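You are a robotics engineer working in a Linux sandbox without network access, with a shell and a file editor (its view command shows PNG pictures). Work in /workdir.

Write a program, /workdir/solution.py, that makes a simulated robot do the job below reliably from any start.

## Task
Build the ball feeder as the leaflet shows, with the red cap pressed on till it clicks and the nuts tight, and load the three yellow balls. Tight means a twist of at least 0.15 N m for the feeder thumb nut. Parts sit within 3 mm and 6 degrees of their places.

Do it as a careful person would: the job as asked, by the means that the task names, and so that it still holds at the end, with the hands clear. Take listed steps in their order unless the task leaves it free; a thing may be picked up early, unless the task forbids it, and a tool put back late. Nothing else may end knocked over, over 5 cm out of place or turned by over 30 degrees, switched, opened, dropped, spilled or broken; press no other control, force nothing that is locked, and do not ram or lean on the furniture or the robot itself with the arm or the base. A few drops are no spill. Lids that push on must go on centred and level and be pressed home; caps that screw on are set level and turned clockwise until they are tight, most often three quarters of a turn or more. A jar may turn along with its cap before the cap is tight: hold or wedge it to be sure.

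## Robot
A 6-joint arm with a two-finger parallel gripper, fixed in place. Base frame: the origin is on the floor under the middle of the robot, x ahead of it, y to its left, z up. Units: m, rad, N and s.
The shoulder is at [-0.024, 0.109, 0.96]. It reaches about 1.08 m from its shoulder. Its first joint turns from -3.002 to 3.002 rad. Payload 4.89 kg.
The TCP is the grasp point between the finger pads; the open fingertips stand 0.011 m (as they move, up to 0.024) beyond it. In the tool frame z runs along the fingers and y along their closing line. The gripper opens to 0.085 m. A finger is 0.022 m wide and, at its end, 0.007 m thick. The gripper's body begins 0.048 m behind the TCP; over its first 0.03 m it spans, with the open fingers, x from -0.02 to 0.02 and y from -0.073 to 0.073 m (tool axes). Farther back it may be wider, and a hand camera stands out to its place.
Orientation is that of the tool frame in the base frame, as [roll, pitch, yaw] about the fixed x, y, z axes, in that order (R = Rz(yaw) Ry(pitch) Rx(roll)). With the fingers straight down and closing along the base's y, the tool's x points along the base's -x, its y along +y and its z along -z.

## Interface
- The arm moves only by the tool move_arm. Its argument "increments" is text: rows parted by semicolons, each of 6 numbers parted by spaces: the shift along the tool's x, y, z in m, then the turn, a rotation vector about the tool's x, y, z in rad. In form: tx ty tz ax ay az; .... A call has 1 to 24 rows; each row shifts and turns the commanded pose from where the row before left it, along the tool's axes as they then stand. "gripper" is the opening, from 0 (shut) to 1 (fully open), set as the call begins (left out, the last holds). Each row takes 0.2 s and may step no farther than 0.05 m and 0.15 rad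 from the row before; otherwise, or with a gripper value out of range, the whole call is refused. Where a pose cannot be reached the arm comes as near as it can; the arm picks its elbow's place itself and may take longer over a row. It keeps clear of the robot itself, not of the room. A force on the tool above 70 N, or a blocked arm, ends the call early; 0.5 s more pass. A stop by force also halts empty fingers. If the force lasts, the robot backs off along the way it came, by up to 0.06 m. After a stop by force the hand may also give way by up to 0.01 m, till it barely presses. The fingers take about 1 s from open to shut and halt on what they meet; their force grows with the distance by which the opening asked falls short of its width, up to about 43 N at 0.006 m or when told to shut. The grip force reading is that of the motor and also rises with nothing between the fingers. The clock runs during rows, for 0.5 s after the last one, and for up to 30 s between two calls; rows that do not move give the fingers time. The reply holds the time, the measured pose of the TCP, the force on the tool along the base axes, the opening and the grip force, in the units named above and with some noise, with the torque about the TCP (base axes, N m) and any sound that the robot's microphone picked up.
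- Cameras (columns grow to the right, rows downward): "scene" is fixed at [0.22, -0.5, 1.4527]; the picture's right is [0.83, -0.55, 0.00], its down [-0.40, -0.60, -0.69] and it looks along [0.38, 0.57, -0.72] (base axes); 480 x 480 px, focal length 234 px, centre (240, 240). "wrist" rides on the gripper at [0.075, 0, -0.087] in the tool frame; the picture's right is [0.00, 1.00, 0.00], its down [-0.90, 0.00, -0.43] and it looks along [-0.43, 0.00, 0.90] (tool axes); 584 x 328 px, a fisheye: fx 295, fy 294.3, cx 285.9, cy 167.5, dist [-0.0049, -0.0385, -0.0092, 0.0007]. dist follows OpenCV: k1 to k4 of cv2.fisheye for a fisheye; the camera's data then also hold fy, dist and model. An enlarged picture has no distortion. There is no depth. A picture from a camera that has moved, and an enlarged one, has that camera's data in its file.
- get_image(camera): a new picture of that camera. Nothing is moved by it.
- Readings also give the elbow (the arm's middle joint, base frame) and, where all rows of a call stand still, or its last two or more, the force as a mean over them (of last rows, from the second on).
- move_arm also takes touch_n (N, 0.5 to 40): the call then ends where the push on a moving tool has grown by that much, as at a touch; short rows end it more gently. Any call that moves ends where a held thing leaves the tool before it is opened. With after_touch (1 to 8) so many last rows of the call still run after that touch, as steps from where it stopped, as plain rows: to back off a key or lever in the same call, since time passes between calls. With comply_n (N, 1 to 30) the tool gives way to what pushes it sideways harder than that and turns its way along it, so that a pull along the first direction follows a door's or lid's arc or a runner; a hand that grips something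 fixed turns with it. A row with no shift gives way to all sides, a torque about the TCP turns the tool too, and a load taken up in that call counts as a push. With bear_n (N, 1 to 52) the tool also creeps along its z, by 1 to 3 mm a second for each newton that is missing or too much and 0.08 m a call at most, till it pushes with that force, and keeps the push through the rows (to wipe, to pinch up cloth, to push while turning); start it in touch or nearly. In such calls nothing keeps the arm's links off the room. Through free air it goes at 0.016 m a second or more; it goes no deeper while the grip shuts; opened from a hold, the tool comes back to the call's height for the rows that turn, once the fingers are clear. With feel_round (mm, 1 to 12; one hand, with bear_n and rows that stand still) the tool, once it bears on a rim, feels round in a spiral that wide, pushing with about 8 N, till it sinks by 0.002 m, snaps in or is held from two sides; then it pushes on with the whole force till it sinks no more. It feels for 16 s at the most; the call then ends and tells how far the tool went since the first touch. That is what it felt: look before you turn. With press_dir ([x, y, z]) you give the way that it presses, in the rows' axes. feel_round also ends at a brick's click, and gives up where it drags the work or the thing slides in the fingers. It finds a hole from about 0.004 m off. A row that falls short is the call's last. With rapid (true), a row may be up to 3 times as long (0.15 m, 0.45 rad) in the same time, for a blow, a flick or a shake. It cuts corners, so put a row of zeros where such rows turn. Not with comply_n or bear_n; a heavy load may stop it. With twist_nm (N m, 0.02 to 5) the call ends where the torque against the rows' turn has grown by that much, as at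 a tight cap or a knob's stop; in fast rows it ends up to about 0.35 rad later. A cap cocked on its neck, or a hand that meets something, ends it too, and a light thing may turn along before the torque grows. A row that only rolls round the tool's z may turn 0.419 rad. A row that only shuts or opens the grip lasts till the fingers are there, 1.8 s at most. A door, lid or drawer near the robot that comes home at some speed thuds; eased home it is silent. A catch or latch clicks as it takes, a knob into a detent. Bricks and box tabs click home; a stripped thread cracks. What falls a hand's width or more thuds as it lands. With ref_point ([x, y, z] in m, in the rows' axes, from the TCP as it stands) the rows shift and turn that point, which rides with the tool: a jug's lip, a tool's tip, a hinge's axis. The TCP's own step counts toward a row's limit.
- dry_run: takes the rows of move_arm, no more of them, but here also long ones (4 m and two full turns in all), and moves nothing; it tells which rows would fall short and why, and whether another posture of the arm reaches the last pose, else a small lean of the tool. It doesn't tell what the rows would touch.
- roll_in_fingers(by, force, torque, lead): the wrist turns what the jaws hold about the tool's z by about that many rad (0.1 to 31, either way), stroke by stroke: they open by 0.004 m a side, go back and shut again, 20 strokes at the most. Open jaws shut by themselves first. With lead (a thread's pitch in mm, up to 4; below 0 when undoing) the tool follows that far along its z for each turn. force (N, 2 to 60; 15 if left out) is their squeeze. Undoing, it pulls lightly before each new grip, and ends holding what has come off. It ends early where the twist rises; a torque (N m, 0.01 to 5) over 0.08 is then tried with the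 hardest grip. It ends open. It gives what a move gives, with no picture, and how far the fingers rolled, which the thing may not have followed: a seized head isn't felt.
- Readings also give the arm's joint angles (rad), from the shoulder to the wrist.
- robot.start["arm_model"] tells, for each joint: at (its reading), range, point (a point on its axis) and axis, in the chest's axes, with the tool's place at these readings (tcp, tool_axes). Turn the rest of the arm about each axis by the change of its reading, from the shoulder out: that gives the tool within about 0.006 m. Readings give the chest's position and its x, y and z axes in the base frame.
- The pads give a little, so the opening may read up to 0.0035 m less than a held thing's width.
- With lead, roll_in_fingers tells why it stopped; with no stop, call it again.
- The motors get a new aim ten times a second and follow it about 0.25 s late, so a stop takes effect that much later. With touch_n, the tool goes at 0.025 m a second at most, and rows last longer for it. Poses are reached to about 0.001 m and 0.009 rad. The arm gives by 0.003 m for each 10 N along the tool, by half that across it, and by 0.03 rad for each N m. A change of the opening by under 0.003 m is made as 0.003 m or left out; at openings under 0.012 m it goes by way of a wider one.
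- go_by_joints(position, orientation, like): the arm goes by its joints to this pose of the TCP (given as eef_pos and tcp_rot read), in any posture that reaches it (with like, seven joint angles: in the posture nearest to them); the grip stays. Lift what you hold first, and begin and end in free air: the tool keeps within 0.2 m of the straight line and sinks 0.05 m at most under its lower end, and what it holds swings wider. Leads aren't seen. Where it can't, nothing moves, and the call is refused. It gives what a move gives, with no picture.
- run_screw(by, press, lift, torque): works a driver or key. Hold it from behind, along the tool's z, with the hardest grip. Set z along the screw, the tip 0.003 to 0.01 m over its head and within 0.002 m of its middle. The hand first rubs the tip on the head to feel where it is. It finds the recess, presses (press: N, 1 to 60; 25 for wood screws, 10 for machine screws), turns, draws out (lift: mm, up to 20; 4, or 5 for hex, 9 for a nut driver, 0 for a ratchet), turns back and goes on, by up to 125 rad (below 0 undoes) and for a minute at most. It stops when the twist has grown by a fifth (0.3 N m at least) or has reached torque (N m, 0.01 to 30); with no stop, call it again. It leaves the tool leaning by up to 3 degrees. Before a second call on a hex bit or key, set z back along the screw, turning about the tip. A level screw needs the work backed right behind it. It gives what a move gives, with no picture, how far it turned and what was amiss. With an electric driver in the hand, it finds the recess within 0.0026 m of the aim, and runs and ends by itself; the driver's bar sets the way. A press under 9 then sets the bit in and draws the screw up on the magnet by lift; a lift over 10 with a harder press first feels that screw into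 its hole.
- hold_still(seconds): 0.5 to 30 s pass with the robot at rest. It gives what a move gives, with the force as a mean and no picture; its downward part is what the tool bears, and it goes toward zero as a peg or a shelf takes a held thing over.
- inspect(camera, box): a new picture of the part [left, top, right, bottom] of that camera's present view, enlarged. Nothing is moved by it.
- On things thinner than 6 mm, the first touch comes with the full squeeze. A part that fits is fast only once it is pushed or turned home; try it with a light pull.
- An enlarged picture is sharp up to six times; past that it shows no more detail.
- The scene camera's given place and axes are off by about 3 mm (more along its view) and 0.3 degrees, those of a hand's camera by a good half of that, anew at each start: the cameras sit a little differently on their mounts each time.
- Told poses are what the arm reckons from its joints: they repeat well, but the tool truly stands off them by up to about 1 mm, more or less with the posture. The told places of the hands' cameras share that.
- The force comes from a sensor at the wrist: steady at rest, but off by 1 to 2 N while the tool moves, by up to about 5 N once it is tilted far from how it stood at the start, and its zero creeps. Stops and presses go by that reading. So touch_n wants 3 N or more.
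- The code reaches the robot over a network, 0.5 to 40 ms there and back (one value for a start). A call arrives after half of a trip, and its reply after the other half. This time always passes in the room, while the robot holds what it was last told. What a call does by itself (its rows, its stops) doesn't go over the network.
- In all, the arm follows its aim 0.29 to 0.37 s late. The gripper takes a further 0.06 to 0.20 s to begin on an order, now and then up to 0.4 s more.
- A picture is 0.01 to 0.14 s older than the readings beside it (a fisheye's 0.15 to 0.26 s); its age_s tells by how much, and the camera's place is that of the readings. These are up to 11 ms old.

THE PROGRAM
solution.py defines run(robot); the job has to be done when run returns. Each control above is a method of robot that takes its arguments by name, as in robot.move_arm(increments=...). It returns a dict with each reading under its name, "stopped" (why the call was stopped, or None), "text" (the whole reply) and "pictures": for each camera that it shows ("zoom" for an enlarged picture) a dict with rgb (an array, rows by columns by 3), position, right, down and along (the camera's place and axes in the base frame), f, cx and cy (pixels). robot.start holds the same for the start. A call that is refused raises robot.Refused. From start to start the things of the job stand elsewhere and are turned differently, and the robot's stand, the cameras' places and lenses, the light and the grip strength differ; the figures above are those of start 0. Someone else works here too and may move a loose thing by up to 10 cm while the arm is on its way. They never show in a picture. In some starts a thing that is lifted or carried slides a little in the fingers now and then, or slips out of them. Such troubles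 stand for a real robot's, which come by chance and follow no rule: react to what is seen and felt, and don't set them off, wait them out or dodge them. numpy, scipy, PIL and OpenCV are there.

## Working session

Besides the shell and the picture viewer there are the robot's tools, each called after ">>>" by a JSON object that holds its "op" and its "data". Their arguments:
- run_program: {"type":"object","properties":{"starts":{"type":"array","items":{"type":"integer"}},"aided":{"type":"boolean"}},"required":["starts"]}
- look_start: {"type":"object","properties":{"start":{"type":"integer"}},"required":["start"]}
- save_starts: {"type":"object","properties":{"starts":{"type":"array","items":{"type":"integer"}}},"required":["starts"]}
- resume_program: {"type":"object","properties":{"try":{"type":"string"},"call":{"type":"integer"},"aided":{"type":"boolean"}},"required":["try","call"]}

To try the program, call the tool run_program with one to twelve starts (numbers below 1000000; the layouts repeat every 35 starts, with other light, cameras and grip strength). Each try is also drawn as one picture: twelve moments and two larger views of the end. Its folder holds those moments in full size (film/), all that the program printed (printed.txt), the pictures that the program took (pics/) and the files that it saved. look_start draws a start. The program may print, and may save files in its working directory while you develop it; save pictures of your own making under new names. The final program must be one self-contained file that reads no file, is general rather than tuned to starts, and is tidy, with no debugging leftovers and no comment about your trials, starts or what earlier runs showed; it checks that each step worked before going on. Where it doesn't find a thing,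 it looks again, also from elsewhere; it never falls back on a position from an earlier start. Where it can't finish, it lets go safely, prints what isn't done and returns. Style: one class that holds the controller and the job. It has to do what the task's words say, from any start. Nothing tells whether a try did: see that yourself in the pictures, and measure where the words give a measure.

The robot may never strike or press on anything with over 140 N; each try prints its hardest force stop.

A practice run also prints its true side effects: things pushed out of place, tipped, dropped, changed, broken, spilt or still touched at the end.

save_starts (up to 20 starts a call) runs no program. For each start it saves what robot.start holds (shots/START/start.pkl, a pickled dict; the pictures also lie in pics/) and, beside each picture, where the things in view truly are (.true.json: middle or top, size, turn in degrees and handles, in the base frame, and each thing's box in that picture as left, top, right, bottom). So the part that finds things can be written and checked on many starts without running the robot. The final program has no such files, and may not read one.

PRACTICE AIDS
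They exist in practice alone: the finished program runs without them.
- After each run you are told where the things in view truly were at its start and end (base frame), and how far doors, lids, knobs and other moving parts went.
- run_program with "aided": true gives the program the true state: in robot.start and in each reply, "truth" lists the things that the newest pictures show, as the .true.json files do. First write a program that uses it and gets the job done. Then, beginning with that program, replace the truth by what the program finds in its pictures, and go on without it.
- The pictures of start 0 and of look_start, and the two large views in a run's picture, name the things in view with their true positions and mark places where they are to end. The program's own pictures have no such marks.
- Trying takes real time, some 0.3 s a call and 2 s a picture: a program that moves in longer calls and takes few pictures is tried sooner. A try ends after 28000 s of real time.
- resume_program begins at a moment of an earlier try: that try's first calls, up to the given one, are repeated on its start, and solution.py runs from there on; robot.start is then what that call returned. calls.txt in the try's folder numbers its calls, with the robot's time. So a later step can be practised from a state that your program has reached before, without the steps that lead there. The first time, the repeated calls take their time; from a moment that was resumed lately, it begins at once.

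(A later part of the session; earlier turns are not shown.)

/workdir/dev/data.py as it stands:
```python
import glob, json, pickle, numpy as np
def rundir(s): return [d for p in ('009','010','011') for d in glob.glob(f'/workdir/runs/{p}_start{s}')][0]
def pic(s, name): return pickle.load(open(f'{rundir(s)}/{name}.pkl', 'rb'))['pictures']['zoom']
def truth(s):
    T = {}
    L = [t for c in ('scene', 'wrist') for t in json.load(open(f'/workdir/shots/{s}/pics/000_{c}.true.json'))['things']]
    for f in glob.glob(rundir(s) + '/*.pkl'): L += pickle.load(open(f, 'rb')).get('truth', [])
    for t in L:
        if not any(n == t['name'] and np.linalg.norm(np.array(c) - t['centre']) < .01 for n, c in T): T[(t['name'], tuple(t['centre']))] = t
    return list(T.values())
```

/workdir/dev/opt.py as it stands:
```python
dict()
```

```bash
cd /workdir; cat dev/debug.py; cat dev/tv.py; cat dev/ed.py; cat build.sh; ls dev runs; nproc; free -g
```

```text
# ---- development only
import os, sys, time, pickle, traceback
np.set_printoptions(precision=2, suppress=True, linewidth=200)
OPT = eval(open('/workdir/dev/opt.py').read())
_log = open('log.txt', 'w')
def L(*a): print(*a, file=_log, flush=True)
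def P(T): return '%s %s' % (T[:3, 3] * 1000, np.degrees(turn_of(T)))
STD = ('t', 'eef_pos', 'tcp_rot', 'force', 'mean force', 'ft_torque', 'opening', 'gripper_force', 'joint angles', 'elbow', 'chest position', 'chest axes', 'stopped', 'text', "joints allow a turn about the tool's z of", 'pictures', 'truth')
class Spy:
    def __init__(s, r): s._r = r; s.start = r.start; s.Refused = r.Refused; s.n = 0; s.truth = None
    def __getattr__(s, name):
        f = getattr(s._r, name)
        def g(**k):
            rep = f(**k); s.n += 1
            if 'truth' in rep and rep['truth']: s.truth = rep['truth']
            if 'eef_pos' in rep:
                o = {a: round(b, 2) if isinstance(b, float) else b for a, b in k.items() if a != 'increments'}
                extra = str({a: b for a, b in rep.items() if a not in STD and not a.startswith('stop')} or '')
                L('   #%d t%.0f %s %s n=%d p=%s F=%s M=%s w=%.1f g=%.0f %s %s' % (s.n, rep['t'], name[:4], o or '', k.get('increments', '').count(';') + 1, np.array(rep['eef_pos']) * 1000, rep['force'], rep['ft_torque'], rep['opening'] * 1000, rep['gripper_force'], (rep['stopped'] or '')[:(40 if 'touch_n' in k else 300)], extra))
            return rep
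        return g
def overlay(J, v, things, behind=(), text=True):
    im = v.rgb.copy()
    for t in things:
        m = J.match_edges(v, [t], 2, [o for o in list(behind) if o is not t])
        if m is None: continue
        for (u, w), ok in zip(J.project(v, m.points), m.weight * (abs(m.offset) < 1.3)):
            cv2.circle(im, (int(u * 16), int(w * 16)), 11, (0, 255, 0) if ok > .5 else (255, 0, 255), -1, cv2.LINE_AA, 4)
        if text and hasattr(t, 'score'):
            u, w = J.project(v, J.middle(t)); cv2.putText(im, '%s %.2f' % (t.part.name[:6], t.score), (int(u) - 40, int(w) - 14), 0, .4, (255, 255, 255), 1, cv2.LINE_AA)
    return im
def save(J, v, tag, im):
    im = cv2.resize(im, (584, 584))
    cv2.putText(im, '%d %s' % (v.n, tag), (5, 18), 0, .6, (255, 255, 0), 2, cv2.LINE_AA); cv2.imwrite('d%03d_%s.jpg' % (v.n, tag.replace(' ', '_')), im[..., ::-1])
def wrap(name):
    def deco(fn):
        old = getattr(FeederJob, name)
        setattr(FeederJob, name, lambda self, *a, **k: fn(self, old, *a, **k))
    return deco
def plain(x):
    if isinstance(x, Record): return {k: (v.name if k == 'part' else plain(v)) for k, v in vars(x).items() if k not in ('view', 'rivals', 'mask')}
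    if isinstance(x, list): return [plain(v) for v in x]
    return x
def rich(J, x):
    if isinstance(x, dict): return Record(**{k: (J.parts[v] if k == 'part' else rich(J, v)) for k, v in x.items()}, view=None)
    if isinstance(x, list): return [rich(J, v) for v in x]
    return x
KEYS = ('mount', 'bench', 'wood', 'built', 'loose', 'clutter', 'held', 'eye', 'order', 'visited')
def state(J): return {k: plain(getattr(J, k)) for k in KEYS}
@wrap('view_of')
def _(J, old, pic, shrink=1.0):
    v = old(J, pic, shrink); v.rgb = J.coarse(pic['rgb'], shrink); v.n = J.robot.n; J.lastview = v
    pickle.dump({**state(J), 'tool': J.tool, 'opening': J.opening, 'shrink': shrink, 'pic': {k: b for k, b in pic.items() if k != 'rgb'}, 'png': cv2.imencode('.png', pic['rgb'])[1]}, open('v%03d.pkl' % v.n, 'wb'))
    return v
@wrap('fit')
def _(J, old, things, views, *a, **k):
    before = things[0].pose; r = old(J, things, views, *a, **k); who = sys._getframe(2).f_code.co_name
    if who in ('take', 'check_base', 'measure_base', 'seated'):
        L('  fit', who, things[0].part.name, 'view', views[-1].n, 'share %.2f' % r, 'like %.2f' % J.likeness(views[-1], things[0], k.get('behind', ())) if len(things) == 1 else '', 'moved', (things[0].pose - before)[:3, 3] * 1000, np.degrees(turn_of(things[0].pose @ inverse(before))), ('mount ' + P(J.mount)) if k.get('calibrate') else '')
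        save(J, views[-1], who + ' ' + things[0].part.name, overlay(J, views[-1], things, list(things) + list(k.get('behind', ())), False))
    return r
@wrap('scan')
def _(J, old, *a, **k):
    t0 = time.process_time(); v = old(J, *a, **k); T = [t for t in J.loose if t.view is v]
    L('  scan', v.n, '%.1fs' % (time.process_time() - t0), ', '.join('%s %.2f' % (t.part.name, t.score) for t in T)); im = overlay(J, v, T)
    for c, (u, w) in zip(J.clutter, J.project(v, np.c_[J.clutter[:, :2], np.full(len(J.clutter), J.bench)])):
        if abs(u) < 900 and abs(w) < 900: cv2.circle(im, (int(u), int(w)), 2, (255, 0, 0) if c[2] > .1 else (0, 255, 255), -1)
    save(J, v, 'scan', im); return v
@wrap('triangulate')
def _(J, old, t, vs):
    a, b = vs; t0 = time.process_time(); r = old(J, t, vs); L('  tri', t.part.name, r, 'view', b.n, 'mid', J.middle(t) * 1000, 'foot %.1f' % (1000 * (apply(t.pose, t.part.skin)[:, 2].min() - J.bench)), 'tilt %.1f' % math.degrees(tilt_of(t.pose)), 'like %.2f' % t.likeness, 'views %d %d' % (a.n, b.n), '%.1fs' % (time.process_time() - t0))
    save(J, b, 'tri ' + t.part.name, overlay(J, b, [t], text=False)); return r
@wrap('look_in_hand')
def _(J, old, *a, **k):
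    b = J.held.pose; t0 = time.process_time(); r = old(J, *a, **k); t = J.held_thing(); v = J.lastview; c = t.part.centre
    L('  inhand', t.part.name, 'view', v.n, 'like %.2f' % J.likeness(v, t), 'moved', (apply(J.held.pose, c) - apply(b, c)) * 1000, np.degrees(turn_of(J.held.pose @ inverse(b))), r, '%.1fs' % (time.process_time() - t0))
    save(J, v, 'hand ' + t.part.name, overlay(J, v, [t], text=False)); return r
@wrap('align')
def _(J, old, goal, point, *a):
    n = J.robot.n; old(J, goal, point, *a); L('  align', J.robot.n - n, 'calls, miss', (apply(goal, point) - apply(J.tool, point)) * 1000, turn_of(goal @ inverse(J.tool)) * 1000)
@wrap('plan')
def _(J, old, t, *a, **k):
    t0 = time.process_time(); r = old(J, t, *a, **k)
    L('  plan', t.part.name, '%.1fs' % (time.process_time() - t0), r and 'cost %.2f width %.0f take %s put %s' % (r.cost, r.grip.width * 1000, np.degrees(J.coordinates(r.grip.pose @ r.grip.tool)[3:]), np.degrees(J.coordinates(r.target @ r.grip.tool)[3:])))
    return r
@wrap('fit_part')
def _(J, old, step):
    k = len(J.built) - 1
    if k >= OPT.get('stop', 99): raise KeyboardInterrupt
    L('STEP', k, step.name, 'after call', J.robot.n, 'wall %.0f' % (time.time() - T0)); pickle.dump(state(J), open('state_%d.pkl' % J.robot.n, 'wb'))
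    try: return old(J, step)
    except RuntimeError as e: L('MISHAP', e); raise
@wrap('free_spot')
def _(J, old, *a):
    r = old(J, *a); L('  spot', r * 1000); v = J.lastview; im = v.rgb.copy(); cv2.circle(im, tuple(int(c) for c in J.project(v, r)), 20, (0, 255, 0), 2); save(J, v, 'spot', im); return r
@wrap('lower')
def _(J, old, *a, **k):
    r = old(J, *a, **k); L('  lower left %.1f' % (r * 1000)); return r
@wrap('recover')
def _(J, old):
    try: return old(J)
    except RuntimeError as e: L('MISHAP in recover', e); raise
T0 = time.time()
def run(robot):
    spy = Spy(robot)
    if OPT.get('resume'):
        here = robot.start; spy.start = pickle.load(open('/workdir/shots/%s/start.pkl' % OPT['resume'].split('start')[-1].split('/')[0], 'rb'))
    J = FeederJob(spy)
    if OPT.get('resume'): J.note(here if 'eef_pos' in here else robot.hold_still(seconds=0.5))
    try:
        if OPT.get('resume'):
            for k, v in pickle.load(open(OPT['resume'], 'rb')).items():
                if k in KEYS: setattr(J, k, rich(J, v))
            J.robot.n = OPT.get('call') or int(OPT['resume'].split('_')[-1][:-4])
            if norm((J.order - J.tool)[:3, 3]) > .004: J.order = J.tool
            if OPT.get('script'): exec(open(OPT['script']).read(), {**globals(), 'J': J, 'robot': J.robot})
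            else: J.build()
        else: J.run()
    except KeyboardInterrupt: pickle.dump(state(J), open('state_%d.pkl' % J.robot.n, 'wb'))
    except Exception: L(traceback.format_exc()); print(traceback.format_exc()[-700:])
    L('END calls', J.robot.n, 'wall %.0f' % (time.time() - T0))
import sys,time; sys.path.insert(0,'/workdir/dev')
from data import *
import os; os.makedirs('/tmp/w',exist_ok=True); os.chdir('/tmp/w')
exec(open('/workdir/dev/clean.py').read()+open('/workdir/dev/debug.py').read())
class R0: start=pickle.load(open('/workdir/shots/0/start.pkl','rb')); n=0
J=FeederJob(R0)
def V(s,n):
    d=pickle.load(open(f'{rundir(s)}/{n}.pkl','rb')); a=d['arm']; J.tool=shift(*a['eef_pos']); J.tool[:3,:3]=Rotation.from_euler('xyz',a['tcp_rot']).as_matrix()
    return J.view_of(d['pictures']['zoom'])
def RV(run,n,dist=None):
    d=pickle.load(open(glob.glob('/workdir/runs/%s/v%03d.pkl'%(run,n))[0],'rb'))
    for k in KEYS:
        if k in d: setattr(J,k,rich(J,d[k]))
    J.tool=d['tool']; J.opening=d['opening']; R0.n=n
    pic={**d['pic'],'rgb':cv2.imdecode(d['png'],1)}
    if dist: d['shrink']=min(1,dist/pic['f']/.0002)
    return J.view_of(pic,d.get('shrink',1.0))
def sheet(ims,cols,size=None,out='/tmp/a.png'):
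    ims=[np.dstack([i*255]*3).astype(np.uint8) if i.ndim==2 else i for i in ims]
    if size: ims=[cv2.resize(i,(size,size*i.shape[0]//i.shape[1]),interpolation=cv2.INTER_AREA) for i in ims]
    ims+=[ims[0]*0]*(-len(ims)%cols)
    cv2.imwrite(out,np.vstack([np.hstack(ims[i:i+cols]) for i in range(0,len(ims),cols)])[...,::-1])
def sub(f, *pairs):
    p = '/workdir/src/' + f if '/' not in f else f
    s = open(p).read()
    for a, b in zip(pairs[::2], pairs[1::2]):
        assert s.count(a) == 1, (s.count(a), a)
        s = s.replace(a, b)
    open(p, 'w').write(s)
def method(f, name, new):
    import re
    p = '/workdir/src/' + f if '/' not in f else f; s = open(p).read()
    m = re.search(r'^(    @staticmethod\n)?    def %s\(.*?(?=^    (def |@|# --)|^def |\Z)' % name, s, re.S | re.M); assert m, name
    tail = '\n' if m.group(0).endswith('\n\n') and new else ''
    if m.group(0).endswith('\n\n\n') and new: tail = '\n\n'
    open(p, 'w').write(s[:m.start()] + new + tail + s[m.end():])
#!/bin/bash
cd /workdir
cat src/a_head.py src/b_arm.py src/c_vision.py src/d_world.py src/e_job.py > dev/clean.py
if [ "$1" = dev ]; then cat dev/clean.py dev/debug.py > solution.py; else cp dev/clean.py solution.py; fi
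python -m py_compile solution.py && wc -l solution.py
dev:
base.py
cal0.pkl
clean.py
data.py
debug.py
ed.py
lg.sh
meas.py
mh.py
mock.py
mont.py
opt.py
s1.py
show.sh
tv.py

runs:
002_start1
003_start0
004_start0
005_start0
006_start0
007_start0
008_start0
009_start1
009_start14
009_start7
009_start9
010_start0
010_start10
010_start2
010_start3
010_start4
010_start5
010_start6
010_start8
011_start11
011_start12
011_start13
011_start15
011_start16
011_start17
011_start18
011_start19
012_start0
013_start0
014_start0
014_start7
015_start7
016_start7
017_start7
018_start7
019_start7
020_start7
021_start0
021_start13
021_start15
021_start7
022_start36
022_start42
022_start44
022_start46
022_start49
022_start51
022_start53
022_start54
2
               total        used        free      shared  buff/cache   available
Mem:               3           0           3           0           0           3
Swap:              0           0           0
```

View /workdir/start0/pics/000_scene.png

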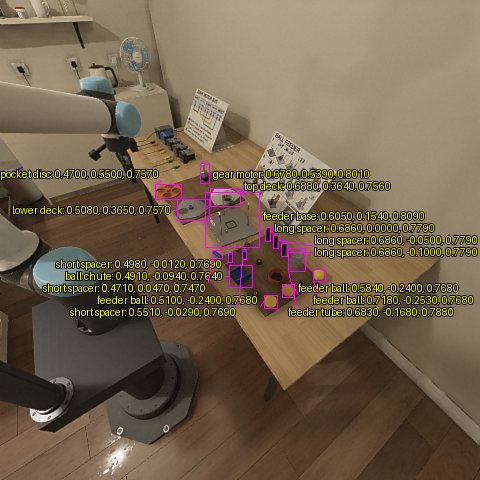

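```bash
cd /workdir && for s in 46 49 53; do echo == $s; grep -E "^(STEP|MISHAP|END|Trace)" runs/022_start$s/log.txt | cut -c1-110 | tail -14; done; cat dev/show.sh; cat dev/mock.py
```

```text
== 46
STEP 6 pocket disc after call 170 wall 485
STEP 7 cap after call 195 wall 551
MISHAP a finger met something beside the cap
STEP 7 cap after call 214 wall 598
MISHAP a finger met something beside the cap
STEP 7 cap after call 237 wall 652
MISHAP a finger met something beside the cap
STEP 7 cap after call 255 wall 701
MISHAP the fingers can not get at the cap
STEP 7 cap after call 271 wall 743
MISHAP the fingers can not get at the cap
STEP 7 cap after call 287 wall 783
MISHAP the fingers did not close on the cap
END calls 313 wall 838
== 49
STEP 3 long spacer after call 110 wall 296
STEP 4 long spacer after call 133 wall 356
MISHAP a finger met something beside the long spacer
STEP 4 long spacer after call 145 wall 386
MISHAP the fingers did not close on the long spacer
STEP 4 long spacer after call 198 wall 524
MISHAP the long spacer slipped out of the fingers
STEP 4 long spacer after call 213 wall 552
MISHAP no long spacer could be made out
STEP 4 long spacer after call 248 wall 628
MISHAP the fingers can not get at the long spacer
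STEP 4 long spacer after call 308 wall 843
MISHAP the fingers can not get at the long spacer
END calls 324 wall 902
== 53
STEP 13 nut after call 403 wall 1569
STEP 14 nut after call 436 wall 1971
MISHAP the fingers can not get at the nut
STEP 14 nut after call 452 wall 2004
MISHAP the fingers can not get at the nut
STEP 14 nut after call 468 wall 2033
MISHAP the fingers can not get at the nut
STEP 14 nut after call 484 wall 2061
MISHAP the fingers can not get at the nut
STEP 14 nut after call 500 wall 2091
MISHAP the fingers can not get at the nut
STEP 14 nut after call 516 wall 2123
MISHAP the fingers can not get at the nut
END calls 532 wall 2155
#!/bin/bash
# show.sh RUN FROMCALL TOCALL [all]: log lines between calls
awk -v a=$2 -v b=$3 '/^   #/{n=substr($1,2)+0} n>=a && n<=b' /workdir/runs/$1/log.txt | if [ -n "$4" ]; then sed -E 's/ M=\[[^]]*\]//; s/stopped in //' | cut -c1-${W:-175}; else grep -v '^   #' | cut -c1-${W:-175}; fi
# smoke test: kinematic fake robot, vision stubbed out
exec(open('/workdir/dev/tv.py').read())
L=lambda *a: None
v=RV('021_start15',359); PIC=pickle.load(open('/workdir/runs/021_start15/v359.pkl','rb'))
class Fake:
    Refused=ValueError; n=0; T=J.tool.copy(); w=.085; rolls=0; jam=False
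    def rep(s,**k): return dict(eef_pos=s.T[:3,3].tolist(),tcp_rot=Rotation.from_matrix(s.T[:3,:3]).as_euler('xyz').tolist(),opening=s.w,force=[0,0,0],**{'stopped':None,**k})
    def move_arm(s,increments,gripper=None,**k):
        for r in increments.split(';'):
            r=[float(x) for x in r.split()]; assert norm(r[:3])<=.05 and norm(r[3:])<=.15,(r); s.T=s.T@shift(*r[:3])@turn(*r[3:])
        if gripper is not None: s.w=max(gripper*.085,GRIPS[STEPS[len(J.built)-1].name][1]*MM-.003 if gripper==0 else 0)
        return s.rep(heard='snap')
    def hold_still(s,**k): return s.rep()
    def roll_in_fingers(s,by,lead,**k):
        s.rolls+=1; by=min(abs(by),15); s.T=s.T@shift(z=lead*by/math.tau*MM); s.w=.036 if lead>0 else .023
        return s.rep(stopped='the twist at the wrist rose to the torque asked for' if s.rolls%3==0 or s.jam else None,**{'fingers rolled':by})
F=J.robot=Fake(); J.order=J.tool
def pic(*a,**k):
    v.tool=J.tool; v.held=J.held_thing(); J.lastview=v; return v
low=J.lower; J.lower=lambda g,b,*a,**k: low(g,0,*a,**k); J.picture=pic; J.fit=lambda *a,**k:.9; J.likeness=lambda *a,**k:2.5
def find(name,near=None):
    t=Record(part=J.parts[name],pose=shift(.62,-.15,.748),view=v,score=3); return t
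J.find=find; J.loose=[]; J.clutter=J.clutter[:0]
J.built=J.built[:1]; J.build(); print('built',len(J.built))
J.built=J.built[:13]; F.jam=True; J.find_base=lambda:None; J.scan=lambda *a:None; J.run()
```

```bash
cd /workdir && for r in runs/02[12]_*; do echo == $r; grep -E "^(MISHAP|END)" $r/log.txt | sort | uniq -c | cut -c1-100; done; grep -B3 "slipped" runs/02[12]_*/log.txt | sed -E 's/ M=\[[^]]*\]//; s/stopped in //; s/runs.//; s/log.txt//' | cut -c1-200
```

```text
== runs/021_start0
      1 END calls 566 wall 2445
      1 MISHAP a finger met something beside the short spacer
      1 MISHAP no ball could be made out
      3 MISHAP the fingers did not close on the ball
== runs/021_start13
      1 END calls 620 wall 2434
      2 MISHAP the fingers did not close on the ball
      1 MISHAP the nut slipped out of the fingers
      1 MISHAP there is no place to look from
== runs/021_start15
      1 END calls 557 wall 2847
      1 MISHAP a finger met something beside the nut
      4 MISHAP the fingers did not close on the ball
      1 MISHAP the motor does not go onto its seat
== runs/021_start7
      1 END calls 633 wall 1751
      1 MISHAP no motor is to be seen
      3 MISHAP no tube could be made out
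      1 MISHAP the pocket disc slipped out of the fingers
== runs/022_start36
      1 END calls 684 wall 2888
      1 MISHAP the fingers did not close on the nut
      2 MISHAP the fingers did not close on the short spacer
      1 MISHAP the pocket disc is no longer where it was
== runs/022_start42
      1 END calls 563 wall 2764
      1 MISHAP the top deck is no longer where it was
== runs/022_start44
      1 END calls 583 wall 2543
      1 MISHAP the ball slipped out of the fingers
      1 MISHAP the collar is no longer where it was
== runs/022_start46
      1 END calls 313 wall 838
      3 MISHAP a finger met something beside the cap
      2 MISHAP the fingers can not get at the cap
      1 MISHAP the fingers did not close on the cap
== runs/022_start49
      1 END calls 324 wall 902
      1 MISHAP a finger met something beside the long spacer
      1 MISHAP no long spacer could be made out
      2 MISHAP the fingers can not get at the long spacer
      1 MISHAP the fingers did not close on the long spacer
      2 MISHAP the long spacer slipped out of the fingers
== runs/022_start51
      1 END calls 583 wall 2737
== runs/022_start53
      1 END calls 532 wall 2155
      1 MISHAP a finger met something beside the pocket disc
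      6 MISHAP the fingers can not get at the nut
== runs/022_start54
      1 END calls 718 wall 4097
      1 MISHAP a finger met something beside the nut
      1 MISHAP the ball is not to be seen on its seat
      1 MISHAP the nut is no longer where it was
021_start13/-   #369 t923 move  n=5 p=[ 734.3 -106.3  918.6] F=[-1.2, -0.1, -1.1] w=23.7 g=23  
021_start13/-   #370 t925 move  n=9 p=[728.2 112.6 918.3] F=[-0.8, -0.3, -0.3] w=0.0 g=18 row 6: the held thing left the tool; the commanded pose is now the measured one 
021_start13/-   #371 t926 hold {'seconds': 0.6} n=1 p=[728.2 112.2 918.6] F=[-0.7, -0.2, -0.2] w=0.0 g=18  
021_start13/:MISHAP the nut slipped out of the fingers
--
021_start7/-   #168 t315 move  n=5 p=[578.6 654.5 806.6] F=[-0.2, 0.1, -0.4] w=23.3 g=42  
021_start7/-   #169 t317 move  n=5 p=[578.9 654.7 920.6] F=[0.2, 0.3, 0.1] w=0.0 g=35 row 5: the held thing left the tool; the commanded pose is now the measured one 
021_start7/-   #170 t318 hold {'seconds': 0.6} n=1 p=[579.  654.7 920.4] F=[-0.1, 0.2, 0.0] w=0.0 g=35  
021_start7/:MISHAP the pocket disc slipped out of the fingers
--
022_start44/-   #504 t1275 move {'gripper': 0.44} n=2 p=[747.3  52.9 786.7] F=[-0.2, -0.2, 0.7] w=38.0 g=2  
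022_start44/-   #505 t1277 move  n=5 p=[747.3  52.4 811.2] F=[-0.1, 0.2, -0.2] w=38.0 g=1  
022_start44/-   #506 t1279 move  n=8 p=[746.9  52.5 939. ] F=[-0.3, 0.1, -0.2] w=38.0 g=2  
022_start44/:MISHAP the ball slipped out of the fingers
--
022_start49/-   #107 t204 move  n=5 p=[784.7  51.4 851.3] F=[0.8, -0.6, -0.2] w=14.8 g=22  
022_start49/-   #108 t206 move  n=8 p=[784.   51.1 978.9] F=[0.5, -0.4, 0.1] w=0.0 g=19 row 8: the held thing left the tool; the commanded pose is now the measured one {'heard': 'thud'}
022_start49/-   #109 t207 hold {'seconds': 0.6} n=1 p=[784.   51.1 978.8] F=[0.4, -0.5, 0.2] w=0.0 g=18  
022_start49/:MISHAP the long spacer slipped out of the fingers
--
022_start49/-   #210 t390 move  n=5 p=[587.4  33.8 801.9] F=[0.8, -2.7, -0.2] w=14.0 g=22  
022_start49/-   #211 t392 move  n=8 p=[587.9  33.9 931.2] F=[1.4, -3.6, -0.5] w=0.0 g=17 row 8: the held thing left the tool; the commanded pose is now the measured one {'heard': 'thud'}
022_start49/-   #212 t393 hold {'seconds': 0.6} n=1 p=[587.9  33.9 931.2] F=[1.7, -3.6, -0.5] w=0.0 g=17  {'heard': 'thud, thud'}
022_start49/:MISHAP the long spacer slipped out of the fingers
```

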